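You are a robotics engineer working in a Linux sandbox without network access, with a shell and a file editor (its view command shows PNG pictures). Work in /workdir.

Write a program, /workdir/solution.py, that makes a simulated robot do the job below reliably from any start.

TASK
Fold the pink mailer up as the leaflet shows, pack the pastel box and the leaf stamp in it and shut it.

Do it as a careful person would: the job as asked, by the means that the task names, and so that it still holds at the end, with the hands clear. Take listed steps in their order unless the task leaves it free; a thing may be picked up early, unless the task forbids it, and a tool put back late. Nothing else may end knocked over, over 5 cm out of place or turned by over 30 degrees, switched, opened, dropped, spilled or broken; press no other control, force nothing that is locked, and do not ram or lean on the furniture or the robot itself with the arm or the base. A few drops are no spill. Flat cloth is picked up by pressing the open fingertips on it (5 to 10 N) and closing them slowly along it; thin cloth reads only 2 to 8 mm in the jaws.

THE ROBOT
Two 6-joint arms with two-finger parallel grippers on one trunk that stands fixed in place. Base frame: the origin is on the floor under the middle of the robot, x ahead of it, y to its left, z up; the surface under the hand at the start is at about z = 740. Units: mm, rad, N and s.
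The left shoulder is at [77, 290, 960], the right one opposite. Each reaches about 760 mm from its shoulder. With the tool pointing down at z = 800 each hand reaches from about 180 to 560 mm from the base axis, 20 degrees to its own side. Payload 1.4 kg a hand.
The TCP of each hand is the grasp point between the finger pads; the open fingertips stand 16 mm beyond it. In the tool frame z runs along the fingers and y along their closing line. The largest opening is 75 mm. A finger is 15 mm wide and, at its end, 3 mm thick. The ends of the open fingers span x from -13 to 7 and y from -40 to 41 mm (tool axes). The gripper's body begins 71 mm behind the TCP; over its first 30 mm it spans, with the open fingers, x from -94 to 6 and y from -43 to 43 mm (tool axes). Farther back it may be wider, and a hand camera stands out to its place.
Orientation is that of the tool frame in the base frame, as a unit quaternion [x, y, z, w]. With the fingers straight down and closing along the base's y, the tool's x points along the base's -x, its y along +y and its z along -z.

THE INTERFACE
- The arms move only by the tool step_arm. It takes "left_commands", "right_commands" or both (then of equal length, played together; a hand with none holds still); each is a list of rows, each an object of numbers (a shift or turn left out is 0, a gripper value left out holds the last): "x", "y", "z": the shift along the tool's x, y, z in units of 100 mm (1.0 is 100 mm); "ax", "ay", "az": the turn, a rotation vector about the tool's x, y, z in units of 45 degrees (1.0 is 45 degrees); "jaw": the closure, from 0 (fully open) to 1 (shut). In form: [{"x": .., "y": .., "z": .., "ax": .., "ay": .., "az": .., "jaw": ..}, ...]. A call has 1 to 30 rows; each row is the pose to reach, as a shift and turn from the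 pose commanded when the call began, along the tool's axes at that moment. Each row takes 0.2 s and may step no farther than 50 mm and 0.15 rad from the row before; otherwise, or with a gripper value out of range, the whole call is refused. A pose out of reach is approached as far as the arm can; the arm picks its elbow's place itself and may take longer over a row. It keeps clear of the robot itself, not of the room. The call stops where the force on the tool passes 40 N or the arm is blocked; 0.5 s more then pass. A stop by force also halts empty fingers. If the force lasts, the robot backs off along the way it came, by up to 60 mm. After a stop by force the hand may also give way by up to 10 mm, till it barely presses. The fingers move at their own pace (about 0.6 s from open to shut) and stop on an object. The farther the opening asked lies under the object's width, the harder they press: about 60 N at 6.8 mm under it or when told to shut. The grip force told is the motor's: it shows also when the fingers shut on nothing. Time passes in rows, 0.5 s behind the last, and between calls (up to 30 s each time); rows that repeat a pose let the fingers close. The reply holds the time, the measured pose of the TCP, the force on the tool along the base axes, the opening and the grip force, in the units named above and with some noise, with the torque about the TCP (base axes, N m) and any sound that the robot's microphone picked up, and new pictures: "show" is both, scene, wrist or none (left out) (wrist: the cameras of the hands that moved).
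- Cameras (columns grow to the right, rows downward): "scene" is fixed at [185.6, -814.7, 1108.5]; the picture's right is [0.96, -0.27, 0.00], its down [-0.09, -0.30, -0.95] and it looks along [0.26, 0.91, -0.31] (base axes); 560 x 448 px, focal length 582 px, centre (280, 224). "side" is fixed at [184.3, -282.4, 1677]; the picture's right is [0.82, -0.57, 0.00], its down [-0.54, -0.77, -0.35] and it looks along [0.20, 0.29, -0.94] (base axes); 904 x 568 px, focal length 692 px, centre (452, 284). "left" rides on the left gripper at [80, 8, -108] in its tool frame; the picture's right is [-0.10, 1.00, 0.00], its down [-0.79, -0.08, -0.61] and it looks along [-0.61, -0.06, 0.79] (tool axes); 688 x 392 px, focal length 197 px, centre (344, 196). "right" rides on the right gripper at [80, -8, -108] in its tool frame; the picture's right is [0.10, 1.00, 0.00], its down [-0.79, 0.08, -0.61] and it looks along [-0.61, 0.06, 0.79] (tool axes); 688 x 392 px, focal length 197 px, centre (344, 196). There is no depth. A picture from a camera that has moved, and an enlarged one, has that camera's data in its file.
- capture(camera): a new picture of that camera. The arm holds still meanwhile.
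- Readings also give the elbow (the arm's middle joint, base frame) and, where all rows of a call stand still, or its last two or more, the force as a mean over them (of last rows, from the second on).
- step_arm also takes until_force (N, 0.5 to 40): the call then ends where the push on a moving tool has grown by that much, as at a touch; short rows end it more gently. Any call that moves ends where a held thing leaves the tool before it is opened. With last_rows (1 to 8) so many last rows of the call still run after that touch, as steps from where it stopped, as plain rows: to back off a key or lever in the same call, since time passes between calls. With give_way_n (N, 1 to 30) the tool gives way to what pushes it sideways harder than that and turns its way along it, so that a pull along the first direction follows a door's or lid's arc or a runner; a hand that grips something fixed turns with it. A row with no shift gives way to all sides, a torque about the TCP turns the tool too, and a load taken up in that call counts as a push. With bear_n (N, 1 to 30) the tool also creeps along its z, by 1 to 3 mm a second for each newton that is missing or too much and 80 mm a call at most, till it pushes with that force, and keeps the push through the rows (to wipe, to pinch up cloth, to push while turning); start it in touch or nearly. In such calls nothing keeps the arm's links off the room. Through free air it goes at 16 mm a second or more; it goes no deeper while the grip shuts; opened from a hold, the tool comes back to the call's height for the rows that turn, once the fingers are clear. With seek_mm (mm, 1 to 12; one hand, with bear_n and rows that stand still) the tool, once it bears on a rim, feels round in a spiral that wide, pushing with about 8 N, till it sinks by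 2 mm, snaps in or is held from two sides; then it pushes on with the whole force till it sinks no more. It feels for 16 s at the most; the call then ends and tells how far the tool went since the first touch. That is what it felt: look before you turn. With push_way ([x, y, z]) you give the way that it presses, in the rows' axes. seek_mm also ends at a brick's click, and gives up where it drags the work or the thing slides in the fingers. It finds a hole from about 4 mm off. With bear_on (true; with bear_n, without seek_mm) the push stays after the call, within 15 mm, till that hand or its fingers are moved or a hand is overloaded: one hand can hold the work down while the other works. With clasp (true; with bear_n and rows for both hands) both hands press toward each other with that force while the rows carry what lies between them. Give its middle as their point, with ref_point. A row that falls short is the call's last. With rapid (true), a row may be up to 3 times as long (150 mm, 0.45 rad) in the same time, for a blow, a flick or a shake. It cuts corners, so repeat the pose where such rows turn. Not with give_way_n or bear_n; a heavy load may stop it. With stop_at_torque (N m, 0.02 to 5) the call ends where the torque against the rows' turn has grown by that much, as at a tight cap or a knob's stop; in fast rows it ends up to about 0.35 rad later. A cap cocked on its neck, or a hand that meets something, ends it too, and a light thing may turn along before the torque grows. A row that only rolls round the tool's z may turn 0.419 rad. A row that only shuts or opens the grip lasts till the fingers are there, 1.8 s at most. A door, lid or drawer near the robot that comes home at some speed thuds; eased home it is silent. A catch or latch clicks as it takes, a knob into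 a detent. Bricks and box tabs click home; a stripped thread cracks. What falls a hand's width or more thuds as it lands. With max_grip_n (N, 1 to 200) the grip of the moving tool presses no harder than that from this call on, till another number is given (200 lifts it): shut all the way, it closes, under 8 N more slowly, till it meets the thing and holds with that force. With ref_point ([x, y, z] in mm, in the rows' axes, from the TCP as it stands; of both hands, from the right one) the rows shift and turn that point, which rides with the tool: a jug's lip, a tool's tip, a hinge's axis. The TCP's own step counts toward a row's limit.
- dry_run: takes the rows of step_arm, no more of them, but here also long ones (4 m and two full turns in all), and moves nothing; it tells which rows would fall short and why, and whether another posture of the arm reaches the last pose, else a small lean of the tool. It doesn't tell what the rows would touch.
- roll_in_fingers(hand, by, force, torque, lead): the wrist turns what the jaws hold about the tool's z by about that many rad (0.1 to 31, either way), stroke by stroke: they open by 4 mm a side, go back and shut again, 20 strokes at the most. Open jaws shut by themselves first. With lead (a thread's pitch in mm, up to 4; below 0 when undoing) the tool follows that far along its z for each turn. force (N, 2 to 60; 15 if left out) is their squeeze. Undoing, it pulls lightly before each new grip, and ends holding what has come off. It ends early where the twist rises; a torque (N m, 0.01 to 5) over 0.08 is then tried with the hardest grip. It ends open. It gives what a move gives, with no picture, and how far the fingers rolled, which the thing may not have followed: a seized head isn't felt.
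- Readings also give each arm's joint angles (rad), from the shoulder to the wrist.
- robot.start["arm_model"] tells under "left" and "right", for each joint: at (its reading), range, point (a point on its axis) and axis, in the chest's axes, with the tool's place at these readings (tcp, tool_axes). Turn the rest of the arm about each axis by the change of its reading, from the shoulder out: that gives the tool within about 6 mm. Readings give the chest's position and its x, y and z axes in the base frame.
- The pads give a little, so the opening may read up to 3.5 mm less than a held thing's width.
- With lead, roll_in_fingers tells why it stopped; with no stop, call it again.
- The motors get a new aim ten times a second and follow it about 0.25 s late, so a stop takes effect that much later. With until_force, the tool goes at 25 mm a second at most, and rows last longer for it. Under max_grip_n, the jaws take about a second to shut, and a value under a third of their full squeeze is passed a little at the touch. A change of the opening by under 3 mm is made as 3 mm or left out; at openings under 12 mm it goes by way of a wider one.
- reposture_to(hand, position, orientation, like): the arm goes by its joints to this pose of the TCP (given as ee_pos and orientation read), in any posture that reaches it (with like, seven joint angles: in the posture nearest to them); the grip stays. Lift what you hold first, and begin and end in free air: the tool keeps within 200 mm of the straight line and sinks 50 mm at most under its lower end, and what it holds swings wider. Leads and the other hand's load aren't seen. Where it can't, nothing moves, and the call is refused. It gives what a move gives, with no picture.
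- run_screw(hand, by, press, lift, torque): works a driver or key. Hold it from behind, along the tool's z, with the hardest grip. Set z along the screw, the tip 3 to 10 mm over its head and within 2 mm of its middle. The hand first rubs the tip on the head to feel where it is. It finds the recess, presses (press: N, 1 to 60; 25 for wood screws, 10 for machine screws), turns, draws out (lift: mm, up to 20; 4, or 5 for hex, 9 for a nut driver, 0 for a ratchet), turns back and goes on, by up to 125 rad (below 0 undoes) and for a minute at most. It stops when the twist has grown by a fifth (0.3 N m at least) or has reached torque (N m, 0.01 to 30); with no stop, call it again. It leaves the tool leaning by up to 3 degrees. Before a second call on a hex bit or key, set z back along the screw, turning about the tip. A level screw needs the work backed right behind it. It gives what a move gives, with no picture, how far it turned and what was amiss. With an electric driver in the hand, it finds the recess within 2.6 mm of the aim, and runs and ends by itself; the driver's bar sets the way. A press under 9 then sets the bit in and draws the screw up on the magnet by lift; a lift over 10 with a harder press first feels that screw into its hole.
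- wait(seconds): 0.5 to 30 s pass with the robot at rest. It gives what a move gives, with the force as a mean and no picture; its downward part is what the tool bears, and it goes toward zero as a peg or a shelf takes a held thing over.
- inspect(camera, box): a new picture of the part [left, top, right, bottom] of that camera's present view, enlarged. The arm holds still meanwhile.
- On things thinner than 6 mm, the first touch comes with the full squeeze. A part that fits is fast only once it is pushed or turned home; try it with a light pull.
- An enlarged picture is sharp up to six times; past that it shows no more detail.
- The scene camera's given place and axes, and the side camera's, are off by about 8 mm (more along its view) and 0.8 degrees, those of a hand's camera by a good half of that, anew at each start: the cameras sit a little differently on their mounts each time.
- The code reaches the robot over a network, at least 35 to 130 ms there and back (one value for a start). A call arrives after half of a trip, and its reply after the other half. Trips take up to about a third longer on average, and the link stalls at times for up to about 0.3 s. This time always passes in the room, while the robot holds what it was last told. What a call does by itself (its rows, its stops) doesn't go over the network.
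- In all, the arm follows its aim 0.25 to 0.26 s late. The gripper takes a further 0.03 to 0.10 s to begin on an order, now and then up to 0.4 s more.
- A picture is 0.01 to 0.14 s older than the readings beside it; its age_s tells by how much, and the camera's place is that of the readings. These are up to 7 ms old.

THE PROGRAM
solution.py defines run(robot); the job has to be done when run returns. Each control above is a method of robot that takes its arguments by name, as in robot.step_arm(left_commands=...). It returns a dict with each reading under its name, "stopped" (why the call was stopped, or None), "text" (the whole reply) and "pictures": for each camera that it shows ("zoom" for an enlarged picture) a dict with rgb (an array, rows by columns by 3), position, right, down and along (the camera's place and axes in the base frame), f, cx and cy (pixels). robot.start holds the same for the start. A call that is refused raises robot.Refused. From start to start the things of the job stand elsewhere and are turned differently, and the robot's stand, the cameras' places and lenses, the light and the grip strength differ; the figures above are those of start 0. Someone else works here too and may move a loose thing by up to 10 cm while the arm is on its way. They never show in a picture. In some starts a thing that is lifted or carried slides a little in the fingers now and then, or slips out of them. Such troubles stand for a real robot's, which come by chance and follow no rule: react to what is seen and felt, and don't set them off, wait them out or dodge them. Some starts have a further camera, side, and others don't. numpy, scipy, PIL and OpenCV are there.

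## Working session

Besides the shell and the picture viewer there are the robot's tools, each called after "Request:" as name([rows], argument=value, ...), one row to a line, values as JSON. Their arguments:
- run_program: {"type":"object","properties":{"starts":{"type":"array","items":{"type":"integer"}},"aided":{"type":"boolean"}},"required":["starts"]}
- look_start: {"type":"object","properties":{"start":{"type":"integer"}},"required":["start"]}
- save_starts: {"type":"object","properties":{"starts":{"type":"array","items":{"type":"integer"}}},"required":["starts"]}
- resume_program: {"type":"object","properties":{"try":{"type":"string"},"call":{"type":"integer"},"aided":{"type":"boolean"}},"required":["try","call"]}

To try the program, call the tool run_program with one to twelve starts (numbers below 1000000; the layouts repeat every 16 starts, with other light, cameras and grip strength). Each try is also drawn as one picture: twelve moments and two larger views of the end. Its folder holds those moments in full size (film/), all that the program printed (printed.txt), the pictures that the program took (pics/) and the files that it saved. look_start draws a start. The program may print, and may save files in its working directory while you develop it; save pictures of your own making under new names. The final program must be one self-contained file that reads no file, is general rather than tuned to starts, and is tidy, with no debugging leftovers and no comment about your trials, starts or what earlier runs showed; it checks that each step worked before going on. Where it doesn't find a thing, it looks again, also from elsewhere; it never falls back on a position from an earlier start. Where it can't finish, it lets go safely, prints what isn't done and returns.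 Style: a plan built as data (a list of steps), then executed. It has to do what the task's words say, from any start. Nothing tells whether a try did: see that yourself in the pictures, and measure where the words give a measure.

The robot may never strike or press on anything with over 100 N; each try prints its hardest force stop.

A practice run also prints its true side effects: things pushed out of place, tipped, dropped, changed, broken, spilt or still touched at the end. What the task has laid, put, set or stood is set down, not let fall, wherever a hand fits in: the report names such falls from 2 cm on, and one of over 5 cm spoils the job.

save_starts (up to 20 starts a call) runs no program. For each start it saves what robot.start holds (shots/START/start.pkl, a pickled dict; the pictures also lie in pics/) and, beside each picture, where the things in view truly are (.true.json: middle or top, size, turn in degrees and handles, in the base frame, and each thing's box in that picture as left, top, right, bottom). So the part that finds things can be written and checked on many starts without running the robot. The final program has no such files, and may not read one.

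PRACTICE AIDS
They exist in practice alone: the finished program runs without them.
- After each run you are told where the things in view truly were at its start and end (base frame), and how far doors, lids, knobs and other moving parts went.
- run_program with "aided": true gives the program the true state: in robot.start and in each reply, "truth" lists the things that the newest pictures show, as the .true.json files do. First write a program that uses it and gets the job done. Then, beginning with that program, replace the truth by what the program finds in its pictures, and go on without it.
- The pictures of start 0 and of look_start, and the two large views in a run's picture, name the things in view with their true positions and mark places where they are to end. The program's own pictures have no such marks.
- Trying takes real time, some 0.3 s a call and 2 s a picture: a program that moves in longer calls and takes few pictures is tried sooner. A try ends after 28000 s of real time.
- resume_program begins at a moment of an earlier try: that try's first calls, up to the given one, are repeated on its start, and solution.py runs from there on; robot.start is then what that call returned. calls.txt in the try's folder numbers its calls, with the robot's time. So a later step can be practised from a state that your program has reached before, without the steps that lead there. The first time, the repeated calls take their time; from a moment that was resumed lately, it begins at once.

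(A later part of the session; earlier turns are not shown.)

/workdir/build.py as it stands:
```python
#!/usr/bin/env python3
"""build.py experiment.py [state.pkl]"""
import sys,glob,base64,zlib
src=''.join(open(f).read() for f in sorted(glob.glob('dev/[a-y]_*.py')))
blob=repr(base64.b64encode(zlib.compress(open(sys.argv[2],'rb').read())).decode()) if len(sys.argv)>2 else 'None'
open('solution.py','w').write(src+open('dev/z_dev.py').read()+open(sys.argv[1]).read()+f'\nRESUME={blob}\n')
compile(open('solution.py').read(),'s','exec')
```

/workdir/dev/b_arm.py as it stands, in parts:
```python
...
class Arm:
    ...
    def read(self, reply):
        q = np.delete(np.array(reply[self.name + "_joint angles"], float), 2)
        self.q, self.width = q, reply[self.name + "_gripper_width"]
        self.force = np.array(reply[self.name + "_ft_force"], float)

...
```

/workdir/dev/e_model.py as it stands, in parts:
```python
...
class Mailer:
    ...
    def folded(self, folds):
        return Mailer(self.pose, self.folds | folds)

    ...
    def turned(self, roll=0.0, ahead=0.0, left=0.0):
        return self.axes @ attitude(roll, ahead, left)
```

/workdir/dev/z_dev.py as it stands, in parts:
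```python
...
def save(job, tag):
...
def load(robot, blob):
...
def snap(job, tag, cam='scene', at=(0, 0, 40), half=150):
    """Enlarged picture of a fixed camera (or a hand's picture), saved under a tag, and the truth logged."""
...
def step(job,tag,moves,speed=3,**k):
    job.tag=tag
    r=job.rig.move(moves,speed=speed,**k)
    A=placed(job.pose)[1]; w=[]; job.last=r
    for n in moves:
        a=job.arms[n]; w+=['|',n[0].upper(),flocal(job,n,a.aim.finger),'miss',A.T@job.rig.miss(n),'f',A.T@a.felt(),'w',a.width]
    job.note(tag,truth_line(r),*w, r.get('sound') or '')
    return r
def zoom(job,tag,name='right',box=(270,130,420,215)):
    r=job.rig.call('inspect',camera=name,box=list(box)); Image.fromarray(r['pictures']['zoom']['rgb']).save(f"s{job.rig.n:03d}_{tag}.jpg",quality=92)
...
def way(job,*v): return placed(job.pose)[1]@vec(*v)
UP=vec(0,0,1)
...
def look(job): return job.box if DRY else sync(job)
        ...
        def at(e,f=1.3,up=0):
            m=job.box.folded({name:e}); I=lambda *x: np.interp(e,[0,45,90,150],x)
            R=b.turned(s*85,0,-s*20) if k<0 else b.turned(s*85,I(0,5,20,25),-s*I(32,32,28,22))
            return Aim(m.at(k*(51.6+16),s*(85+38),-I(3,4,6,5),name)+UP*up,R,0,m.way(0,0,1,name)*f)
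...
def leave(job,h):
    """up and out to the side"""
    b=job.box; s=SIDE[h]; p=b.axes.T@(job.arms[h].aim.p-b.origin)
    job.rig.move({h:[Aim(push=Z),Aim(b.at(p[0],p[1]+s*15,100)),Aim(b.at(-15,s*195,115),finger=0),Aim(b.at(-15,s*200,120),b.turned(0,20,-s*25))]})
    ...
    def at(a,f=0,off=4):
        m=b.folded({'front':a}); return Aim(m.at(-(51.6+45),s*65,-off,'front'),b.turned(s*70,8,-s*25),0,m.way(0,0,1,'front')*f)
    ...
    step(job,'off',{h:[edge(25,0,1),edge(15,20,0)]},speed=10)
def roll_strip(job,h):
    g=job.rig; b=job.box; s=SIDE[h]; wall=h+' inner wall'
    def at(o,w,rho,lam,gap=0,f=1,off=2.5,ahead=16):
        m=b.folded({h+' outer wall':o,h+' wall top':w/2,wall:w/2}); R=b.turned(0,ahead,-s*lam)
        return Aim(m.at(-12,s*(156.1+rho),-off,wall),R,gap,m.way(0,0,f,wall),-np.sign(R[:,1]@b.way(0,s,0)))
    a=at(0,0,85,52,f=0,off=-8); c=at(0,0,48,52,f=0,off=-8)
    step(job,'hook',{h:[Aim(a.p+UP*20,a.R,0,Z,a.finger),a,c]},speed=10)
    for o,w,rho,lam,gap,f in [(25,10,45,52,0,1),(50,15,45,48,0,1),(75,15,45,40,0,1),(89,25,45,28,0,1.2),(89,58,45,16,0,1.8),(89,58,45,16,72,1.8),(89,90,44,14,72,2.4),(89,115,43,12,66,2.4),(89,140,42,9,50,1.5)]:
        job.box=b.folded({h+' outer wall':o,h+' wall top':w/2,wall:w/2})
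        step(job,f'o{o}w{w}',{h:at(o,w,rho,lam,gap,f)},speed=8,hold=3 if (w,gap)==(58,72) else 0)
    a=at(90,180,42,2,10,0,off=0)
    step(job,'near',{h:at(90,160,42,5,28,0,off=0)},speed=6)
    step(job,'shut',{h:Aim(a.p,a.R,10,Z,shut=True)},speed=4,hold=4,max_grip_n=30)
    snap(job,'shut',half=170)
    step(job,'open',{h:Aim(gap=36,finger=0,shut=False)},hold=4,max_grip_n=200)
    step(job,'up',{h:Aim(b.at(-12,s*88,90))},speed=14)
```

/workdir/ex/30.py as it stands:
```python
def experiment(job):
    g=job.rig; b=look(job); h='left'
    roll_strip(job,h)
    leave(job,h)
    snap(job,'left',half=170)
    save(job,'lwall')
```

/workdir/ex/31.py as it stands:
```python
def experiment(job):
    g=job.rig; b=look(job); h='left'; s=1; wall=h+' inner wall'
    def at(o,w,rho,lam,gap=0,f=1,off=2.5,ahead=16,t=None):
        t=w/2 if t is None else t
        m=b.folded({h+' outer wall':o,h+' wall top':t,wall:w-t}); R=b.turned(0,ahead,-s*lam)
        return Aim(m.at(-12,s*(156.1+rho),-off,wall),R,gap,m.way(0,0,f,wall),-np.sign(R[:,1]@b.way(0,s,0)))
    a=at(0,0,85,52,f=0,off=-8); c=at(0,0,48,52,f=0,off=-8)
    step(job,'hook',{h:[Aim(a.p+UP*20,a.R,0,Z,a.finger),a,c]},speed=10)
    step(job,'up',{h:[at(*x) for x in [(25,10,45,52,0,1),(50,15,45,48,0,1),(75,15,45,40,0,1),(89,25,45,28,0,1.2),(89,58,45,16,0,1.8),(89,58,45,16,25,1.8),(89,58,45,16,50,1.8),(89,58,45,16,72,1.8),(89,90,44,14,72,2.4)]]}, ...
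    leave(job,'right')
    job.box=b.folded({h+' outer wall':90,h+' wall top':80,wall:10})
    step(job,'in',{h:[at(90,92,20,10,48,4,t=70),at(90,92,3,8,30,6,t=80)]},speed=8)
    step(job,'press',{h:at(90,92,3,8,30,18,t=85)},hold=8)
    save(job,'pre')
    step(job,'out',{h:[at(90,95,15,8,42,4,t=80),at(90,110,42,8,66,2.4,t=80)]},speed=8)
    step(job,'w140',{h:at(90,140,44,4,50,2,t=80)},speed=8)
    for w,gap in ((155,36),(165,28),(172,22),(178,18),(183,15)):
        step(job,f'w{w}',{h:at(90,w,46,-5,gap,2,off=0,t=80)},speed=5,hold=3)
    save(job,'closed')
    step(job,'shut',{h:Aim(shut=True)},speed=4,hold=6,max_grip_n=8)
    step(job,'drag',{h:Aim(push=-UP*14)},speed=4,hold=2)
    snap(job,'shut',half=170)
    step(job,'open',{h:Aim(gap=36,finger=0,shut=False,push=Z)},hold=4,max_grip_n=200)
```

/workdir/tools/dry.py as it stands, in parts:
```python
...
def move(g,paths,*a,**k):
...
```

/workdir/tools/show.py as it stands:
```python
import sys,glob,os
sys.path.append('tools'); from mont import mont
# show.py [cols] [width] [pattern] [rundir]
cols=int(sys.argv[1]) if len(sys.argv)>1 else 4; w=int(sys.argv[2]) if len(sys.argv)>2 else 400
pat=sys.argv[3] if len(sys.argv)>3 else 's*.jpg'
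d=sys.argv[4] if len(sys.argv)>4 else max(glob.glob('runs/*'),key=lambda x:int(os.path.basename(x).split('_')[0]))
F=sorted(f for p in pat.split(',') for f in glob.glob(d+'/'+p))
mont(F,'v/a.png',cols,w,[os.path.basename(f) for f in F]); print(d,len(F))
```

```bash
cd /workdir && ./lg
```

```text
[221] hook M395,-27 -1 B=79.4 F=81.7 lfe=90.1 lo=13.5 rbe=87.6 rfe=89.3 rw=26.4 | L [-13.1 203.3 8.8] miss [-1.1 -0.8 0.8] f [0.8 0.1 0.3] w 0.0 
[223] up M395,-27 -1 B=79.3 F=81.3 lbe=92.7 lfe=90.3 li=16.9 lo=90.4 lt=66.8 rbe=87.6 rfe=89.3 | L [-12.4 38.6 72. ] miss [-0.5 -2. -0.4] f [-0.1 0.7 -1.5] w 72.3 
[226] in M393,-14 -2 B=79.7 F=81.4 lbe=88.8 lfe=89.3 li=22.5 lo=87.5 lt=79.0 rw=26.3 | L [-15.4 78.3 61.7] miss [-3.4 0.1 -5.9] f [-0.5 1.3 -2.9] w 30.4 
[227] press M385,-3 -1 B=80.0 F=81.4 lbe=89.0 lfe=89.2 li=64.3 lo=88.2 lt=78.8 rw=26.3 | L [-27.3 95.4 44.7] miss [-15.4 17.3 -21.1] f [-0.2 -0.2 -9.2] w 30.4 
[228] out M390,-30 -1 B=78.2 F=81.4 lbe=86.3 lfe=89.2 li=51.4 lo=59.7 lt=28.5 rw=26.3 | L [-18.8 52.7 42.9] miss [-7.1 12. -8.6] f [0.2 -0.4 -0.1] w 65.6 
[229] w140 M391,-42 0 B=77.5 F=81.4 lbe=86.3 lfe=89.1 li=50.9 lo=52.0 lt=29.2 rfe=88.9 rw=26.3 | L [-17.4 64.8 25.7] miss [-5.7 14.4 -5.6] f [0.2 -0.4 -0.7] w 49.6 
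[230] w155 M392,-45 1 t1 B=77.4 F=79.5 lbe=86.3 lfe=80.7 li=45.5 lo=58.8 lt=32.3 rfe=88.8 rw=26.3 | L [-18.1 73.1 22.2] miss [-6. 12.4 0.3] f [0.7 0.1 -2.1] w 36.5 
[231] w165 M396,-42,758 3 t10 B=77.4 F=75.3 lbe=86.3 lfe=81.9 li=37.0 lo=67.9 lt=38.2 rfe=88.8 | L [-19.4 76.7 24.8] miss [-7.2 11.4 6.1] f [2. -0.1 -5.3] w 33.9 
[232] w172 M396,-39,766 3 t15 B=77.4 F=74.7 lbe=86.3 lfe=83.3 li=36.5 lo=72.3 lt=38.7 rfe=88.8 | L [-19. 78.5 24.9] miss [-6.8 10.5 7.7] f [2.2 0.1 -5.6] w 33.6 
[233] w178 M397,-39,767 4 t16 B=77.4 F=74.2 lbe=86.3 lfe=83.3 li=36.0 lo=72.6 lt=38.8 rfe=88.8 | L [-19.4 79.6 25. ] miss [-7.3 8.8 8.4] f [2.2 0.3 -5.9] w 33.6 
[234] w183 M398,-38,767 4 t16 B=77.4 F=73.7 lbe=86.3 lfe=83.1 li=35.6 lo=72.6 lt=38.8 rfe=88.8 | L [-19.7 80.2 24.6] miss [-7.6 6.8 8.1] f [2.4 0.7 -5.2] w 33.3 
[235] shut M397,-42,754 3 t8 B=77.4 F=74.3 lbe=86.3 lfe=80.0 li=36.2 lo=63.9 lt=38.7 rfe=88.8 | L [-17.4 78.2 25.3] miss [-5.3 5.2 8.6] f [1.7 1.1 -4.4] w 34.2 
[236] drag M395,-44,744 2 t1 B=77.4 F=75.7 lbe=86.3 lfe=76.8 li=38.7 lo=54.7 lt=40.5 rfe=88.8 rw=26.3 | L [-18.1 75.6 20.5] miss [-6.1 3.3 3.7] f [1. -0.1 -15.4] w 35.5 
[237] shut M395,-44,744 2 t1 B=77.4 F=75.7 lbe=86.3 lfe=76.8 li=38.7 lo=54.7 lt=40.5 rfe=88.8 rw=26.3 | L [-18.2 93.3 22. ] R [-14.8 -200.9 120.3]
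[238] open M398,-47 3 B=76.9 F=74.2 lbe=86.3 lfe=75.2 li=40.3 lo=53.0 lt=37.9 rfe=88.8 rw=26.3 | L [-13.1 90.6 24.1] miss [-1. 0.6 5.8] f [0.3 0.2 -1.3] w 35.8 
runs/046_start3
```

```bash
cd /workdir; sed -i "/leave(job,'right')/d; s/at(90,w,46,-5,gap,2,off=0,t=80)/at(90,w,46,1,gap,2,off=0,t=80)/; s/at(90,140,44,4,50,2,t=80)/at(90,140,44,8,50,2,t=80)/; s/at(90,110,42,8,66,2.4,t=80)/at(90,110,42,13,66,2.4,t=80)/; s/at(90,92,3,8,30,18,t=85)/at(90,92,4,8,30,10,t=85)/" ex/31.py; ./build.py ex/31.py runs/043_start3/st_lifted_219.pkl && python3 tools/dry.py | cut -c1-70
```

```text
222 up: room 0.63 l5 hands 16 beam 100 table 23 
223 in: room 1.06 l4 hands 25 beam 99 table 80 
225 out: room 1.06 l4 hands 14 beam 99 table 60 
226 w140: room 1.16 l3 hands 14 beam 98 table 49 
227 w155: room 1.07 l4 hands 17 beam 98 table 46 l:linner wall=-1@d42
228 w165: room 1.08 l4 hands 20 beam 98 table 43 l:linner wall=-1@d42
229 w172: room 1.09 l4 hands 23 beam 98 table 42 l:linner wall=-1@d36
230 w178: room 1.1 l4 hands 25 beam 98 table 42 l:lwall top=1@d42 l:li
231 w183: room 1.1 l4 hands 28 beam 98 table 42 l:lfront ear=0@d42 l:l
232 shut: room 1.1 l4 hands 28 beam 98 table 42 l:lfront ear=0@d42 l:l
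233 drag: room 1.1 l4 hands 28 beam 98 table 42 l:lfront ear=0@d42 l:l
235 open: room 1.1 l4 hands 28 beam 98 table 41 l:linner wall=-1@d42
dry ok 235
```

Request:
resume_program(try="043_start3", call=219, aided=true)

```text
start 3: the program ran to its end; ended at 786 s after 17 calls; force stops 0; side effects: swap box is still touched; swap box left inner is still touched; picture: runs/047_start3/film.png
truly, at the start (base frame, mm): pink mailer middle [375.0, -65.0, 741.0], turned -95.0 degrees; pastel box middle [371.0, 290.0, 749.0], turned -29.0 degrees; pink mailer inside top [379.0, -66.0, 743.0], turned -95.0 degrees; leaf stamp middle [412.0, -328.0, 749.0], turned -77.0 degrees; pink mailer right wall top middle [363.0, -218.0, 741.0], turned to -0.0 degrees (shut 90.0, open 0.0); pink mailer right outer wall middle [365.0, -184.0, 741.0], turned to -0.0 degrees (shut 90.0, open 0.0); pink mailer right inner wall middle [360.0, -251.0, 741.0], turned to -0.0 degrees (shut 90.0, open 0.0); pink mailer right front ear middle [286.0, -166.0, 741.0], turned to -0.0 degrees (shut 90.0, open 0.0); pink mailer left front ear middle [303.0, 48.0, 741.0], turned to -0.0 degrees (shut 90.0, open 0.0); pink mailer left inner wall middle [389.0, 120.0, 741.0], turned to -0.0 degrees (shut 90.0, open 0.0); pink mailer left wall top middle [387.0, 87.0, 741.0], turned to -0.0 degrees (shut 90.0, open 0.0); pink mailer left outer wall middle [384.0, 53.0, 741.0], turned to -0.0 degrees (shut 90.0, open 0.0); pink mailer right back ear middle [447.0, -179.0, 741.0], turned to 0.0 degrees (shut 90.0, open 0.0); pink mailer front wall middle [293.0, -59.0, 741.0], turned to 0.0 degrees (shut 90.0, open 0.0); pink mailer left back ear middle [463.0, 35.0,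 741.0], turned to 0.0 degrees (shut 90.0, open 0.0); pink mailer back wall middle [457.0, -72.0, 741.0], turned to -0.0 degrees (shut 90.0, open 0.0)
truly, at the end (base frame, mm): pink mailer middle [395.0, -26.0, 741.0], turned -91.0 degrees; pastel box middle [371.0, 290.0, 749.0], turned -29.0 degrees; pink mailer inside top [399.0, -26.0, 743.0], turned -91.0 degrees; leaf stamp middle [412.0, -328.0, 749.0], turned -77.0 degrees; pink mailer left front ear middle [363.0, 60.0, 774.0], turned to 89.3 degrees (shut 90.0, open 0.0); pink mailer left outer wall middle [397.0, 63.0, 772.0], turned to 89.2 degrees (shut 90.0, open 0.0); pink mailer left inner wall middle [397.0, 50.0, 776.0], turned to 101.7 degrees (shut 90.0, open 0.0); pink mailer left wall top middle [397.0, 60.0, 804.0], turned to 65.9 degrees (shut 90.0, open 0.0); pink mailer right front ear middle [359.0, -111.0, 774.0], turned to 89.2 degrees (shut 90.0, open 0.0); pink mailer left back ear middle [431.0, 58.0, 774.0], turned to 89.3 degrees (shut 90.0, open 0.0); pink mailer right back ear middle [426.0, -113.0, 774.0], turned to 87.6 degrees (shut 90.0, open 0.0); pink mailer front wall middle [339.0, -25.0, 771.0], turned to 81.4 degrees (shut 90.0, open 0.0); pink mailer back wall middle [451.0, -28.0, 772.0], turned to 81.0 degrees (shut 90.0, open 0.0); pink mailer right outer wall middle [392.0, -145.0, 742.0], turned to 0.4 degrees (shut 90.0, open 0.0); pink mailer right wall top middle [391.0, -179.0, 742.0], turned to 1.2 degrees (shut 90.0, open 0.0); pink mailer left lid wing middle [465.0, 71.0, 851.0], turned to 1.1 degrees (shut 90.0, open 0.0)
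truly, parts that move: pink mailer right wall top turns from 90 (shut) to 0 (open) degrees: -0 at the start, -0 to 1.3 on the way, 1.2 at the end; pink mailer right outer wall turns from 90 (shut) to 0 (open) degrees: -0 at the start, -0 to 0.4 on the way, 0.4 at the end; pink mailer right inner wall turns from 90 (shut) to 0 (open) degrees: -0 at the start, -0 to -0 on the way, -0 at the end; pink mailer right front ear turns from 90 (shut) to 0 (open) degrees: -0 at the start, -0 to 89.3 on the way, 89.2 at the end; pink mailer left front ear turns from 90 (shut) to 0 (open) degrees: -0 at the start, -0 to 100.6 on the way, 89.3 at the end; pink mailer left inner wall turns from 90 (shut) to 0 (open) degrees: -0 at the start, -0 to 109.5 on the way, 101.7 at the end; pink mailer left wall top turns from 90 (shut) to 0 (open) degrees: -0 at the start, -0 to 84.5 on the way, 65.9 at the end; pink mailer left outer wall turns from 90 (shut) to 0 (open) degrees: -0 at the start, -0 to 91.7 on the way, 89.2 at the end
```

```bash
cd /workdir && ./lg
```

```text
[221] hook M395,-27 -1 B=79.4 F=81.7 lfe=90.1 lo=13.5 rbe=87.6 rfe=89.3 rw=26.4 | L [-13.1 203.3 8.8] miss [-1.1 -0.8 0.8] f [0.8 0.1 0.3] w 0.0 
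[223] up M395,-27 -1 B=79.3 F=81.3 lbe=92.7 lfe=90.3 li=16.9 lo=90.4 lt=66.8 rbe=87.6 rfe=89.3 | L [-12.4 38.6 72. ] miss [-0.5 -2. -0.4] f [-0.1 0.7 -1.5] w 72.3 
[224] in M395,-27 -1 B=79.4 F=81.3 lbe=86.6 lfe=90.2 li=14.4 lo=79.1 lt=84.5 rbe=87.6 rfe=89.2 | L [-13.9 74.9 64.9] miss [-1.8 -3.4 -2.9] f [-0.1 1.4 -4.2] w 30.4 
[225] press M395,-27 -1 B=79.5 F=81.3 lbe=86.6 lfe=90.2 li=15.4 lo=78.9 lt=84.4 rbe=87.6 rfe=89.2 | L [-14.1 76.1 63.9] miss [-2.1 -1.1 -3.1] f [-0.1 1.1 -8.5] w 30.4 
[226] out M395,-27 -1 B=80.8 F=81.6 lbe=102.5 lfe=100.6 li=35.8 lo=91.7 lt=77.3 rbe=87.6 rfe=89.2 | L [-14.6 46.9 50.5] miss [-2.9 6.6 -1.7] f [0.2 -0.3 -1.9] w 66.6 
[227] w140 M395,-27 -1 B=80.5 F=81.4 lbe=90.7 lfe=90.1 li=57.4 lo=88.7 lt=80.4 rbe=87.6 rfe=89.2 | L [-12.2 55.1 32.8] miss [-0.3 4.6 0.6] f [0.5 0.2 -3.6] w 49.6 
[228] w155 M395,-27 -1 B=80.7 F=81.4 lbe=89.1 lfe=89.2 li=72.3 lo=88.5 lt=80.0 rbe=87.6 rfe=89.2 | L [-11.3 63.4 23.8] miss [0.5 2.7 1.2] f [0.2 1.3 -2. ] w 36.2 
[229] w165 M395,-27 -1 B=80.8 F=81.4 lbe=89.2 lfe=89.2 li=84.1 lo=88.9 lt=79.3 rbe=87.6 rfe=89.2 | L [-11.9 69.8 20. ] miss [0.1 1.7 0.4] f [0.1 1.5 -1.1] w 28.2 
[230] w172 M395,-27 -1 B=80.9 F=81.4 lbe=89.2 lfe=89.2 li=88.4 lo=89.0 lt=78.9 rbe=87.6 rfe=89.2 | L [-11.7 72.9 18.6] miss [0.3 -0.6 0.4] f [0.1 1.7 -0.7] w 22.4 
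[231] w178 M395,-27 -1 B=81.0 F=81.4 lbe=89.2 lfe=89.2 li=90.9 lo=89.1 lt=78.3 rbe=87.6 rfe=89.2 | L [-11.1 75.3 19.2] miss [1. -2.9 1.4] f [0.1 2.2 -0.6] w 18.6 
[232] w183 M395,-27 -1 B=81.0 F=81.4 lbe=89.3 lfe=89.3 li=98.2 lo=89.2 lt=73.9 rbe=87.6 rfe=89.2 | L [-11.8 78.4 18.7] miss [0.2 -3.9 0.9] f [0.4 2.4 -0.4] w 15.4 
[233] shut M395,-26 -1 B=81.0 F=81.4 lbe=89.5 lfe=89.5 li=109.4 lo=89.8 lt=69.4 rbe=87.6 rfe=89.2 | L [-11.7 83.4 18.9] miss [0.3 -1.6 1.2] f [0.1 2.3 -0.3] w 9.9 
[234] drag M395,-26 -1 B=81.0 F=81.4 lbe=89.5 lfe=89.5 li=109.5 lo=89.8 lt=69.4 rbe=87.6 rfe=89.2 | L [-12.9 82.7 17.4] miss [-0.9 -2.3 -0.3] f [-0.1 0.7 -13.5] w 9.9 
[235] shut M395,-26 -1 B=81.0 F=81.4 lbe=89.5 lfe=89.5 li=109.5 lo=89.8 lt=69.4 rbe=87.6 rfe=89.2 | L [-12.9 87.7 17.2] R [-4.3 -35.5 4.3]
[236] open M395,-26 -1 B=81.0 F=81.4 lbe=89.3 lfe=89.3 li=101.7 lo=89.2 lt=65.9 rbe=87.6 rfe=89.2 | L [-17.3 90.3 14.9] miss [-5.3 0.3 -2.6] f [0. 0.7 1.7] w 36.2 
runs/047_start3
```

```bash
cd /workdir && cat > ex/32.py <<'E'
def experiment(job):
    g=job.rig; b=look(job); h='left'; s=1; wall=h+' inner wall'
    step(job,'shut',{h:Aim(shut=True,push=Z)},speed=4,hold=6,max_grip_n=20)
    for n in (40,12,6,3):
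        step(job,f'g{n}',{h:Aim()},hold=8,max_grip_n=n)
    step(job,'g20',{h:Aim()},hold=5,max_grip_n=20)
    step(job,'drag',{h:Aim(push=-UP*28)},hold=3)
    for n in (12,6):
        step(job,f'g{n}',{h:Aim()},hold=5,max_grip_n=n)
    zoom(job,'z','left',(230,100,460,230))
    step(job,'open',{h:Aim(gap=36,finger=0,shut=False,push=Z)},hold=4,max_grip_n=200)
E
./build.py ex/32.py runs/047_start3/st_closed_232.pkl && python3 tools/dry.py | cut -c1-70 | tail -1
```

```text
dry ok 243
```

Request:
resume_program(try="047_start3", call=232, aided=true)

```text
start 3: the program ran to its end; ended at 803 s after 12 calls; force stops 0; side effects: swap box is still touched; swap box left inner is still touched; picture: runs/048_start3/film.png
truly, at the start (base frame, mm): pink mailer middle [375.0, -65.0, 741.0], turned -95.0 degrees; pastel box middle [371.0, 290.0, 749.0], turned -29.0 degrees; pink mailer inside top [379.0, -66.0, 743.0], turned -95.0 degrees; leaf stamp middle [412.0, -328.0, 749.0], turned -77.0 degrees; pink mailer right wall top middle [363.0, -218.0, 741.0], turned to -0.0 degrees (shut 90.0, open 0.0); pink mailer right outer wall middle [365.0, -184.0, 741.0], turned to -0.0 degrees (shut 90.0, open 0.0); pink mailer right inner wall middle [360.0, -251.0, 741.0], turned to -0.0 degrees (shut 90.0, open 0.0); pink mailer right front ear middle [286.0, -166.0, 741.0], turned to -0.0 degrees (shut 90.0, open 0.0); pink mailer left front ear middle [303.0, 48.0, 741.0], turned to -0.0 degrees (shut 90.0, open 0.0); pink mailer left inner wall middle [389.0, 120.0, 741.0], turned to -0.0 degrees (shut 90.0, open 0.0); pink mailer left wall top middle [387.0, 87.0, 741.0], turned to -0.0 degrees (shut 90.0, open 0.0); pink mailer left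 outer wall middle [384.0, 53.0, 741.0], turned to -0.0 degrees (shut 90.0, open 0.0); pink mailer right back ear middle [447.0, -179.0, 741.0], turned to 0.0 degrees (shut 90.0, open 0.0); pink mailer front wall middle [293.0, -59.0, 741.0], turned to 0.0 degrees (shut 90.0, open 0.0); pink mailer left back ear middle [463.0, 35.0, 741.0], turned to 0.0 degrees (shut 90.0, open 0.0); pink mailer back wall middle [457.0, -72.0, 741.0], turned to -0.0 degrees (shut 90.0, open 0.0)
truly, at the end (base frame, mm): pink mailer middle [394.0, -26.0, 741.0], turned -91.0 degrees; pastel box middle [371.0, 290.0, 749.0], turned -29.0 degrees; pink mailer inside top [398.0, -26.0, 743.0], turned -91.0 degrees; leaf stamp middle [412.0, -328.0, 749.0], turned -77.0 degrees; pink mailer left front ear middle [363.0, 60.0, 774.0], turned to 89.5 degrees (shut 90.0, open 0.0); pink mailer left outer wall middle [396.0, 63.0, 772.0], turned to 89.8 degrees (shut 90.0, open 0.0); pink mailer left inner wall middle [396.0, 56.0, 775.0], turned to 109.2 degrees (shut 90.0, open 0.0); pink mailer left wall top middle [396.0, 59.0, 804.0], turned to 69.4 degrees (shut 90.0, open 0.0); pink mailer left back ear middle [430.0, 59.0, 774.0], turned to 89.5 degrees (shut 90.0, open 0.0); pink mailer right front ear middle [359.0, -110.0, 774.0], turned to 89.2 degrees (shut 90.0, open 0.0); pink mailer right back ear middle [426.0, -112.0, 774.0], turned to 87.6 degrees (shut 90.0, open 0.0); pink mailer front wall middle [338.0, -25.0, 771.0], turned to 81.4 degrees (shut 90.0, open 0.0); pink mailer back wall middle [450.0, -27.0, 772.0], turned to 81.3 degrees (shut 90.0, open 0.0); pink mailer right outer wall middle [392.0, -145.0, 742.0], turned to 0.2 degrees (shut 90.0, open 0.0);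 pink mailer right wall top middle [391.0, -179.0, 742.0], turned to 1.2 degrees (shut 90.0, open 0.0); pink mailer left lid wing middle [464.0, 72.0, 851.0], turned to 1.0 degrees (shut 90.0, open 0.0)
truly, parts that move: pink mailer right wall top turns from 90 (shut) to 0 (open) degrees: -0 at the start, -0 to 1.3 on the way, 1.2 at the end; pink mailer right outer wall turns from 90 (shut) to 0 (open) degrees: -0 at the start, -0 to 0.2 on the way, 0.2 at the end; pink mailer right inner wall turns from 90 (shut) to 0 (open) degrees: -0 at the start, -0 to -0 on the way, -0 at the end; pink mailer right front ear turns from 90 (shut) to 0 (open) degrees: -0 at the start, -0 to 89.3 on the way, 89.2 at the end; pink mailer left front ear turns from 90 (shut) to 0 (open) degrees: -0 at the start, -0 to 100.6 on the way, 89.5 at the end; pink mailer left inner wall turns from 90 (shut) to 0 (open) degrees: -0 at the start, -0 to 110.3 on the way, 109.2 at the end; pink mailer left wall top turns from 90 (shut) to 0 (open) degrees: -0 at the start, -0 to 84.5 on the way, 69.4 at the end; pink mailer left outer wall turns from 90 (shut) to 0 (open) degrees: -0 at the start, -0 to 91.7 on the way, 89.8 at the end
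```

```bash
cd /workdir && ./lg; python3 tools/show.py 1 900
```

```text
[234] shut M395,-26 -1 B=81.0 F=81.4 lbe=89.5 lfe=89.5 li=110.2 lo=89.9 lt=69.9 rbe=87.6 rfe=89.2 | L [-11.5 81.7 19.3] miss [0.5 -2.8 1.6] f [0.2 0.4 -0.6] w 9.0 
[235] g40 M395,-26 -1 B=81.1 F=81.4 lbe=89.5 lfe=89.5 li=110.2 lo=89.9 lt=69.9 rbe=87.6 rfe=89.2 | L [-11.5 82. 19.3] miss [0.5 -2.7 1.6] f [0.2 0.4 -0.6] w 8.6 
[236] g12 M395,-26 -1 B=81.1 F=81.4 lbe=89.5 lfe=89.5 li=110.2 lo=89.9 lt=69.9 rbe=87.6 rfe=89.2 | L [-12.2 82.5 18.8] miss [-0.2 -2.2 1.2] f [0.1 0.4 -0.4] w 8.6 
[237] g6 M395,-26 -1 B=81.1 F=81.4 lbe=89.5 lfe=89.5 li=110.2 lo=89.9 lt=69.9 rbe=87.6 rfe=89.2 | L [-12.2 82.5 18.8] miss [-0.2 -2.2 1.2] f [0.1 0.4 -0.4] w 8.6 
[238] g3 M395,-26 -1 B=81.1 F=81.4 lbe=89.5 lfe=89.5 li=110.2 lo=89.9 lt=69.8 rbe=87.6 rfe=89.2 | L [-12.2 82.5 18.8] miss [-0.2 -2.2 1.2] f [0.1 0.4 -0.4] w 8.6 
[239] g20 M395,-26 -1 B=81.1 F=81.4 lbe=89.5 lfe=89.5 li=110.3 lo=89.9 lt=69.8 rbe=87.6 rfe=89.2 | L [-12.2 82.6 18.8] miss [-0.2 -2.1 1.2] f [0.2 0.3 -0.5] w 8.6 
[240] drag M395,-26 -1 B=81.2 F=81.4 lbe=89.5 lfe=89.5 li=110.2 lo=89.9 lt=69.9 rbe=87.6 rfe=89.2 | L [-18.4 86.1 13.9] miss [-6.3 1.4 -3.6] f [0.2 0.4 -26.4] w 8.6 
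[241] g12 M395,-26 -1 B=81.2 F=81.4 lbe=89.5 lfe=89.5 li=110.2 lo=89.9 lt=69.9 rbe=87.6 rfe=89.2 | L [-18.4 86.1 13.9] miss [-6.3 1.4 -3.6] f [0.2 0.4 -26.4] w 8.6 
[242] g6 M395,-26 -1 B=81.2 F=81.4 lbe=89.5 lfe=89.5 li=110.1 lo=89.9 lt=70.0 rbe=87.6 rfe=89.2 | L [-18.1 86.4 13.9] miss [-6.1 1.7 -3.6] f [0.2 0.4 -26.4] w 8.6 
[244] open M394,-26 -1 B=81.3 F=81.4 lbe=89.5 lfe=89.5 li=109.2 lo=89.8 lt=69.4 rbe=87.6 rfe=89.2 | L [-16.2 93.2 13.7] miss [-4.2 4.2 -3.8] f [-0.2 0.1 2. ] w 35.8 
runs/048_start3
runs/048_start3 1
```

View /workdir/v/a.png

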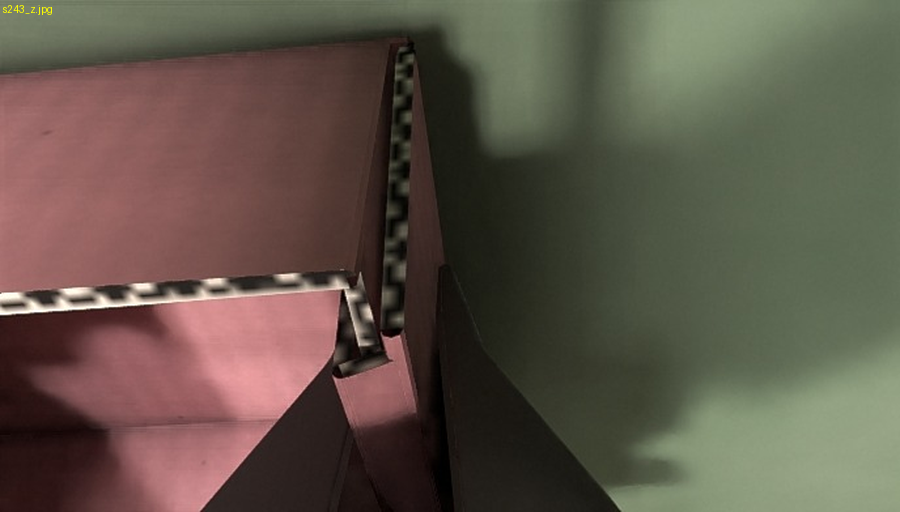

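```bash
cd /workdir && cat > ex/33.py <<'E'
def experiment(job):
    g=job.rig; b=look(job); h='left'; s=1; wall=h+' inner wall'
    step(job,'shut',{h:Aim(shut=True,push=Z)},speed=4,hold=4,max_grip_n=20)
    for gap in (13,16,20,30):
        step(job,f'open{gap}',{h:Aim(b.at(-12,s*85,18),gap=gap,finger=0,shut=False)},hold=2,max_grip_n=200)
    step(job,'up',{h:Aim(b.at(-12,s*85,80))},speed=14)
    R=b.turned(0,16,-s*10)
    step(job,'above',{h:[Aim(b.at(-5,s*84,76),R,0),Aim(),Aim(b.at(-5,s*84,68))]},speed=5)
    for f in (3,8,14,22):
        step(job,f'p{f}',{h:Aim(b.at(-5,s*84,65),push=-UP*f)},hold=2)
    zoom(job,'z','left',(230,100,460,230))
    step(job,'off',{h:[Aim(push=Z),Aim(b.at(-5,s*84,90))]},speed=10,hold=2)
    leave(job,h)
    snap(job,'left',half=170)
    save(job,'lwall')
E
./build.py ex/33.py runs/047_start3/st_closed_232.pkl && python3 tools/dry.py | cut -c1-70 | tail -1
```

```text
dry ok 247
```

Request:
resume_program(try="047_start3", call=232, aided=true)

```text
start 3: the program ran to its end; ended at 802 s after 16 calls; force stops 0; side effects: swap box is still touched; picture: runs/049_start3/film.png
truly, at the start (base frame, mm): pink mailer middle [375.0, -65.0, 741.0], turned -95.0 degrees; pastel box middle [371.0, 290.0, 749.0], turned -29.0 degrees; pink mailer inside top [379.0, -66.0, 743.0], turned -95.0 degrees; leaf stamp middle [412.0, -328.0, 749.0], turned -77.0 degrees; pink mailer right wall top middle [363.0, -218.0, 741.0], turned to -0.0 degrees (shut 90.0, open 0.0); pink mailer right outer wall middle [365.0, -184.0, 741.0], turned to -0.0 degrees (shut 90.0, open 0.0); pink mailer right inner wall middle [360.0, -251.0, 741.0], turned to -0.0 degrees (shut 90.0, open 0.0); pink mailer right front ear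 middle [286.0, -166.0, 741.0], turned to -0.0 degrees (shut 90.0, open 0.0); pink mailer left front ear middle [303.0, 48.0, 741.0], turned to -0.0 degrees (shut 90.0, open 0.0); pink mailer left inner wall middle [389.0, 120.0, 741.0], turned to -0.0 degrees (shut 90.0, open 0.0); pink mailer left wall top middle [387.0, 87.0, 741.0], turned to -0.0 degrees (shut 90.0, open 0.0); pink mailer left outer wall middle [384.0, 53.0, 741.0], turned to -0.0 degrees (shut 90.0, open 0.0); pink mailer right back ear middle [447.0, -179.0, 741.0], turned to 0.0 degrees (shut 90.0, open 0.0); pink mailer front wall middle [293.0, -59.0, 741.0], turned to 0.0 degrees (shut 90.0, open 0.0); pink mailer left back ear middle [463.0, 35.0, 741.0], turned to 0.0 degrees (shut 90.0, open 0.0); pink mailer back wall middle [457.0, -72.0, 741.0], turned to -0.0 degrees (shut 90.0, open 0.0)
truly, at the end (base frame, mm): pink mailer middle [395.0, -26.0, 741.0], turned -91.0 degrees; pastel box middle [371.0, 290.0, 749.0], turned -29.0 degrees; pink mailer inside top [399.0, -27.0, 743.0], turned -91.0 degrees; leaf stamp middle [412.0, -328.0, 749.0], turned -77.0 degrees; pink mailer right front ear middle [359.0, -111.0, 774.0], turned to 89.2 degrees (shut 90.0, open 0.0); pink mailer right back ear middle [427.0, -113.0, 774.0], turned to 87.6 degrees (shut 90.0, open 0.0); pink mailer front wall middle [339.0, -25.0, 771.0], turned to 81.4 degrees (shut 90.0, open 0.0); pink mailer back wall middle [452.0, -28.0, 772.0], turned to 79.5 degrees (shut 90.0, open 0.0); pink mailer right outer wall middle [392.0, -145.0, 742.0], turned to 0.2 degrees (shut 90.0, open 0.0); pink mailer right wall top middle [391.0, -179.0, 742.0], turned to 1.2 degrees (shut 90.0, open 0.0); pink mailer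 left wall top middle [398.0, 100.0, 792.0], turned to 46.7 degrees (shut 90.0, open 0.0); pink mailer lid middle [466.0, -28.0, 851.0], turned to 0.2 degrees (shut 90.0, open 0.0); pink mailer right lid wing middle [454.0, -125.0, 852.0], turned to 26.3 degrees (shut 90.0, open 0.0); pink mailer left inner wall middle [397.0, 72.0, 807.0], turned to 60.6 degrees (shut 90.0, open 0.0); pink mailer left front ear middle [363.0, 59.0, 774.0], turned to 90.2 degrees (shut 90.0, open 0.0); pink mailer left back ear middle [431.0, 59.0, 774.0], turned to 87.2 degrees (shut 90.0, open 0.0)
truly, parts that move: pink mailer right wall top turns from 90 (shut) to 0 (open) degrees: -0 at the start, -0 to 1.2 on the way, 1.2 at the end; pink mailer right outer wall turns from 90 (shut) to 0 (open) degrees: -0 at the start, -0 to 0.2 on the way, 0.2 at the end; pink mailer right inner wall turns from 90 (shut) to 0 (open) degrees: -0 at the start, -0 to -0 on the way, -0 at the end; pink mailer right front ear turns from 90 (shut) to 0 (open) degrees: -0 at the start, -0 to 89.2 on the way, 89.2 at the end; pink mailer left front ear turns from 90 (shut) to 0 (open) degrees: -0 at the start, -0 to 90.2 on the way, 90.2 at the end; pink mailer left inner wall turns from 90 (shut) to 0 (open) degrees: -0 at the start, -0 to 110.2 on the way, 60.6 at the end; pink mailer left wall top turns from 90 (shut) to 0 (open) degrees: -0 at the start, -0 to 73.9 on the way, 46.7 at the end; pink mailer left outer wall turns from 90 (shut) to 0 (open) degrees: -0 at the start, -0 to 90 on the way, 50.6 at the end
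```

```bash
cd /workdir && ./lg; python3 tools/show.py 2 600
```

```text
[234] shut M395,-26 -1 B=81.0 F=81.4 lfe=89.5 li=110.2 lo=89.9 lt=69.9 rbe=87.6 rfe=89.2 | L [-11.5 81.7 19.3] miss [0.5 -2.8 1.6] f [0.2 0.4 -0.6] w 9.0 
[235] open13 M395,-26 -1 B=81.0 F=81.4 lfe=89.6 li=108.1 lo=90.0 lt=69.2 rbe=87.6 rfe=89.2 | L [-11.1 85.7 19.4] miss [0.9 0.7 1.4] f [0.5 -0.5 -1.4] w 11.2 
[236] open16 M395,-26 -1 B=81.0 F=81.4 lfe=89.4 li=104.5 lo=89.5 lt=69.1 rbe=87.6 rfe=89.2 | L [-11.4 85.4 19.4] miss [0.6 0.4 1.4] f [0.5 -0.5 -1.5] w 16.3 
[237] open20 M395,-26 -1 B=81.0 F=81.4 lfe=89.3 li=101.5 lo=89.3 lt=68.6 rbe=87.6 rfe=89.2 | L [-11.2 84.3 19.8] miss [0.8 -0.7 1.8] f [0.6 -0.5 -1.8] w 20.2 
[238] open30 M395,-26 -1 B=81.0 F=81.4 lfe=89.2 li=96.4 lo=88.9 lt=67.7 rbe=87.6 rfe=89.2 | L [-11.2 84.3 19.8] miss [0.8 -0.7 1.8] f [0.6 -0.5 -1.8] w 30.4 
[239] up M395,-26 -1 B=79.5 F=81.4 lfe=88.7 li=60.6 lo=50.6 lt=46.7 rbe=87.6 rfe=89.2 | L [-13.5 83.1 79.6] miss [-1.5 -1.9 -0.4] f [0.4 0.3 -0.1] w 30.4 
[240] above M395,-26 -1 B=79.5 F=81.4 lfe=88.6 li=65.9 lo=49.1 lt=49.9 rbe=87.6 rfe=89.2 | L [-4.4 83.1 69.7] miss [0.6 -0.9 1.7] f [0.1 -0.1 -0.4] w 0.0 
[241] p3 M395,-26 -1 B=79.5 F=81.4 lfe=88.6 li=67.1 lo=48.7 lt=50.8 rbe=87.6 rfe=89.2 | L [-6. 84.7 66.4] miss [-1. 0.7 1.4] f [0.5 -0.5 -4.2] w 0.0 
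[242] p8 M395,-26 -1 B=79.5 F=81.4 lfe=88.6 li=67.2 lo=49.5 lt=50.8 rbe=87.6 rfe=89.2 | L [-6.6 84. 65.7] miss [-1.6 0. 0.7] f [0.6 -0.2 -9.2] w 0.0 
[243] p14 M395,-26 -1 B=79.7 F=81.4 lfe=88.6 li=67.3 lo=49.9 lt=50.8 rbe=87.6 rfe=89.2 | L [-7.1 84.3 64.5] miss [-2.1 0.3 -0.5] f [0.4 -0. -14.7] w 0.0 
[244] p22 M395,-26 -1 B=79.9 F=81.4 lfe=88.7 li=67.5 lo=50.0 lt=50.8 rbe=87.6 rfe=89.2 | L [-10.2 86.4 61.8] miss [-5.2 2.4 -3.2] f [0.4 0.1 -21.7] w 0.0 
[246] off M395,-26 -1 B=79.5 F=81.4 lfe=90.2 li=60.6 lo=50.6 lt=46.7 rbe=87.6 rfe=89.2 | L [-5.4 81.8 91.7] miss [-0.4 -2.2 1.7] f [0.9 -0.1 -2.2] w 0.0 
[248] left M395,-26 -1 B=79.5 F=81.4 lbe=87.2 lfe=90.2 li=60.6 lt=46.7 rbe=87.6 rfe=89.2 rw=26.3 | L [-15.6 199.2 121.5] R [-4.1 -36.8 4.3]
runs/049_start3
runs/049_start3 2
```

View /workdir/v/a.png

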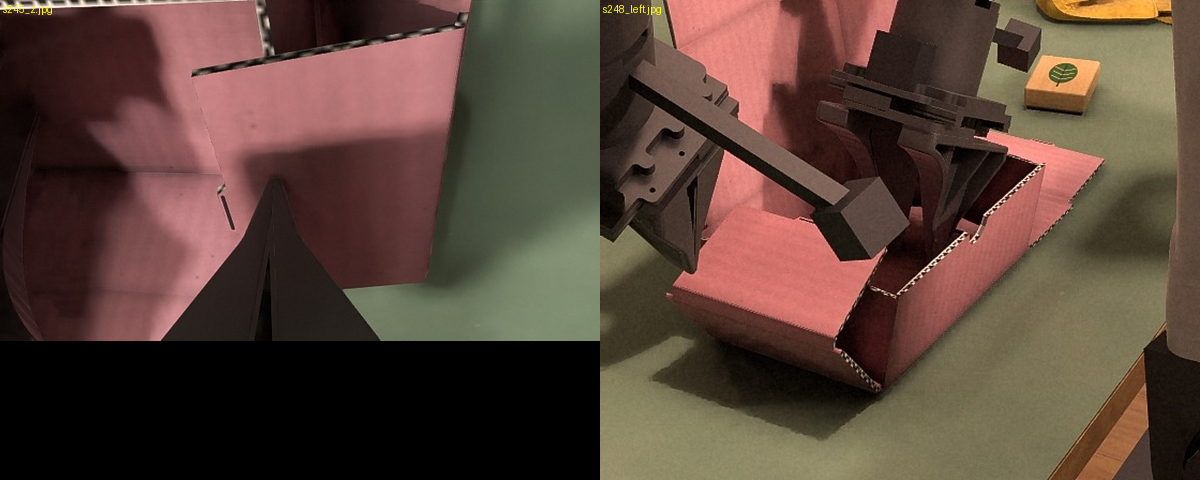

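```bash
cd /workdir && python3 - <<'E'
import json,glob
f=sorted(glob.glob('shots/3/pics/*.true.json'))
for x in f:
    d=json.load(open(x))
    d=d if isinstance(d,list) else d.get('things',d)
    for t in d:
        if 'left' in t['name'] and ('wall' in t['name'] or 'front ear' in t['name']) or t['name'] in('pink mailer','pink mailer inside'): print(x[-22:],json.dumps(t))
    break
E
ls v | head -50; ls start0/pics
```

```text
ics/000_left.true.json {"name": "pink mailer", "centre": [375.0, -65.0, 741.0], "size": [176.0, 103.0, 3.0], "yaw": -95.0, "tilt": 0, "foot_top_z": [740.0, 743.0], "box": [180, 119, 300, 178]}
ics/000_left.true.json {"name": "pink mailer inside", "top": [379.0, -66.0, 743.0], "size": [132.0, 76.0], "yaw": -95.0}
ics/000_left.true.json {"name": "pink mailer left front ear", "centre": [303.0, 48.0, 741.0], "handles": [[308.0, 65.0, 741.0]], "moves": "turns", "axis": [1.0, -0.08, 0.0], "pivot": [299.0, 26.0, 741.0], "now": -0.0, "shut_open": [90.0, 0.0], "box": [279, 77, 317, 118]}
ics/000_left.true.json {"name": "pink mailer left inner wall", "centre": [389.0, 120.0, 741.0], "handles": [[391.0, 142.0, 741.0]], "moves": "turns", "axis": [1.0, -0.08, 0.0], "pivot": [387.0, 90.0, 741.0], "now": -0.0, "shut_open": [90.0, 0.0], "box": [333, 121, 370, 174]}
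ics/000_left.true.json {"name": "pink mailer left wall top", "centre": [387.0, 87.0, 741.0], "moves": "turns", "axis": [1.0, -0.08, 0.0], "pivot": [386.0, 83.0, 741.0], "now": -0.0, "shut_open": [90.0, 0.0], "box": [329, 121, 336, 174]}
ics/000_left.true.json {"name": "pink mailer left outer wall", "centre": [384.0, 53.0, 741.0], "moves": "turns", "axis": [1.0, -0.08, 0.0], "pivot": [382.0, 23.0, 741.0], "now": -0.0, "shut_open": [90.0, 0.0], "box": [290, 118, 333, 177]}
a.png
left.png
right.png
scene.png
side.png
000_left.json
000_left.png
000_right.json
000_right.png
000_scene.json
000_scene.png
000_side.json
000_side.png
```

```bash
cd /workdir; python3 - <<'E'
import re
s=open('dev/z_dev.py').read()
s=s[:s.index('def roll_strip')]+'''def roll_strip(job,h):
    g=job.rig; b=job.box; s=SIDE[h]; wall=h+' inner wall'; far=HAND[-s]
    def state(o,w):
        t=np.interp(w,[0,30,60,90,120,160,180],[0,15,42,65,78,79,75])
        return b.folded({h+' outer wall':o,h+' wall top':t,wall:w-t})
    def at(o,w,rho,lam,f=1,off=2.5,u=-12,ahead=16):
        m=state(o,w)
        return Aim(m.at(u,s*(156.1+rho),-off,wall),b.turned(0,ahead,-s*lam),0,m.way(0,0,f,wall),0)
    a=at(0,0,85,52,f=0,off=-8); c=at(0,0,48,52,f=0,off=-8)
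    step(job,'hook',{h:[Aim(a.p+UP*20,a.R,0,Z,0),a,c]},speed=10)
    job.box=state(90,90)
    step(job,'raise',{h:[at(*x) for x in [(25,10,45,52),(50,15,42,50),(75,15,36,45),(89,25,30,45,1.5),(89,58,25,42,2.5),(90,88,22,40,4)]]},speed=8)
    a=at(90,88,50,-36,0,off=3,u=-14)
    g.move({far:[Aim(push=Z),Aim(b.at(-5,-s*40,60)),Aim(b.at(-14,-s*40,100),a.R,0),Aim(a.p+UP*15)]})
    step(job,'take',{far:[a,at(90,105,49,-36,2,u=-14)]},speed=5)
    R=b.turned(0,16,-s*48); top=b.at(-10,s*82,66.5)
    step(job,'cap',{h:[Aim(job.arms[h].aim.p+UP*8,push=Z),Aim(top+UP*8,R),Aim(top,push=-UP*6)]},speed=5)
    for w,f in ((130,2.4),(155,2.4),(170,4),(180,6),(182,9)):
        job.box=state(90,w)
        step(job,f'w{w}',{far:at(90,w,47,-36,f,u=-14)},speed=6)
    save(job,'home')
    for f in (12,20,28):
        step(job,f'p{f}',{h:Aim(push=-UP*f)},hold=2)
    snap(job,'pressed',half=170)
    step(job,'foff',{far:[at(90,165,47,-36,0,u=-14),Aim(b.at(-14,0,50)),Aim(b.at(-14,-s*40,100))]},speed=12)
    step(job,'noff',{h:[Aim(push=Z),Aim(top+b.way(0,s*20,25))]},speed=10,hold=2)
'''
open('dev/z_dev.py','w').write(s)
E
./build.py ex/30.py runs/043_start3/st_lifted_219.pkl && python3 tools/dry.py | cut -c1-170
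```

```text
222 raise: room 0.94 r3 hands 28 beam 97 table 27 
223 take: room 1.0 r3 hands 23 beam 95 table 70 
224 cap: room 0.83 l3 hands 28 beam 100 table 76 r:linner wall=4@d21
227 w170: room 1.06 r3 hands 24 beam 96 table 33 
228 w180: room 1.09 r3 hands 16 beam 96 table 32 
229 w182: room 1.11 r3 hands 15 beam 96 table 31 
230 p12: room 0.83 l3 hands 15 beam 103 table 76 
231 p20: room 0.83 l3 hands 15 beam 103 table 76 
232 p28: room 0.83 l3 hands 15 beam 103 table 76 
234 foff: room 0.91 r3 hands 19 beam 95 table 32 
dry ok 237
```

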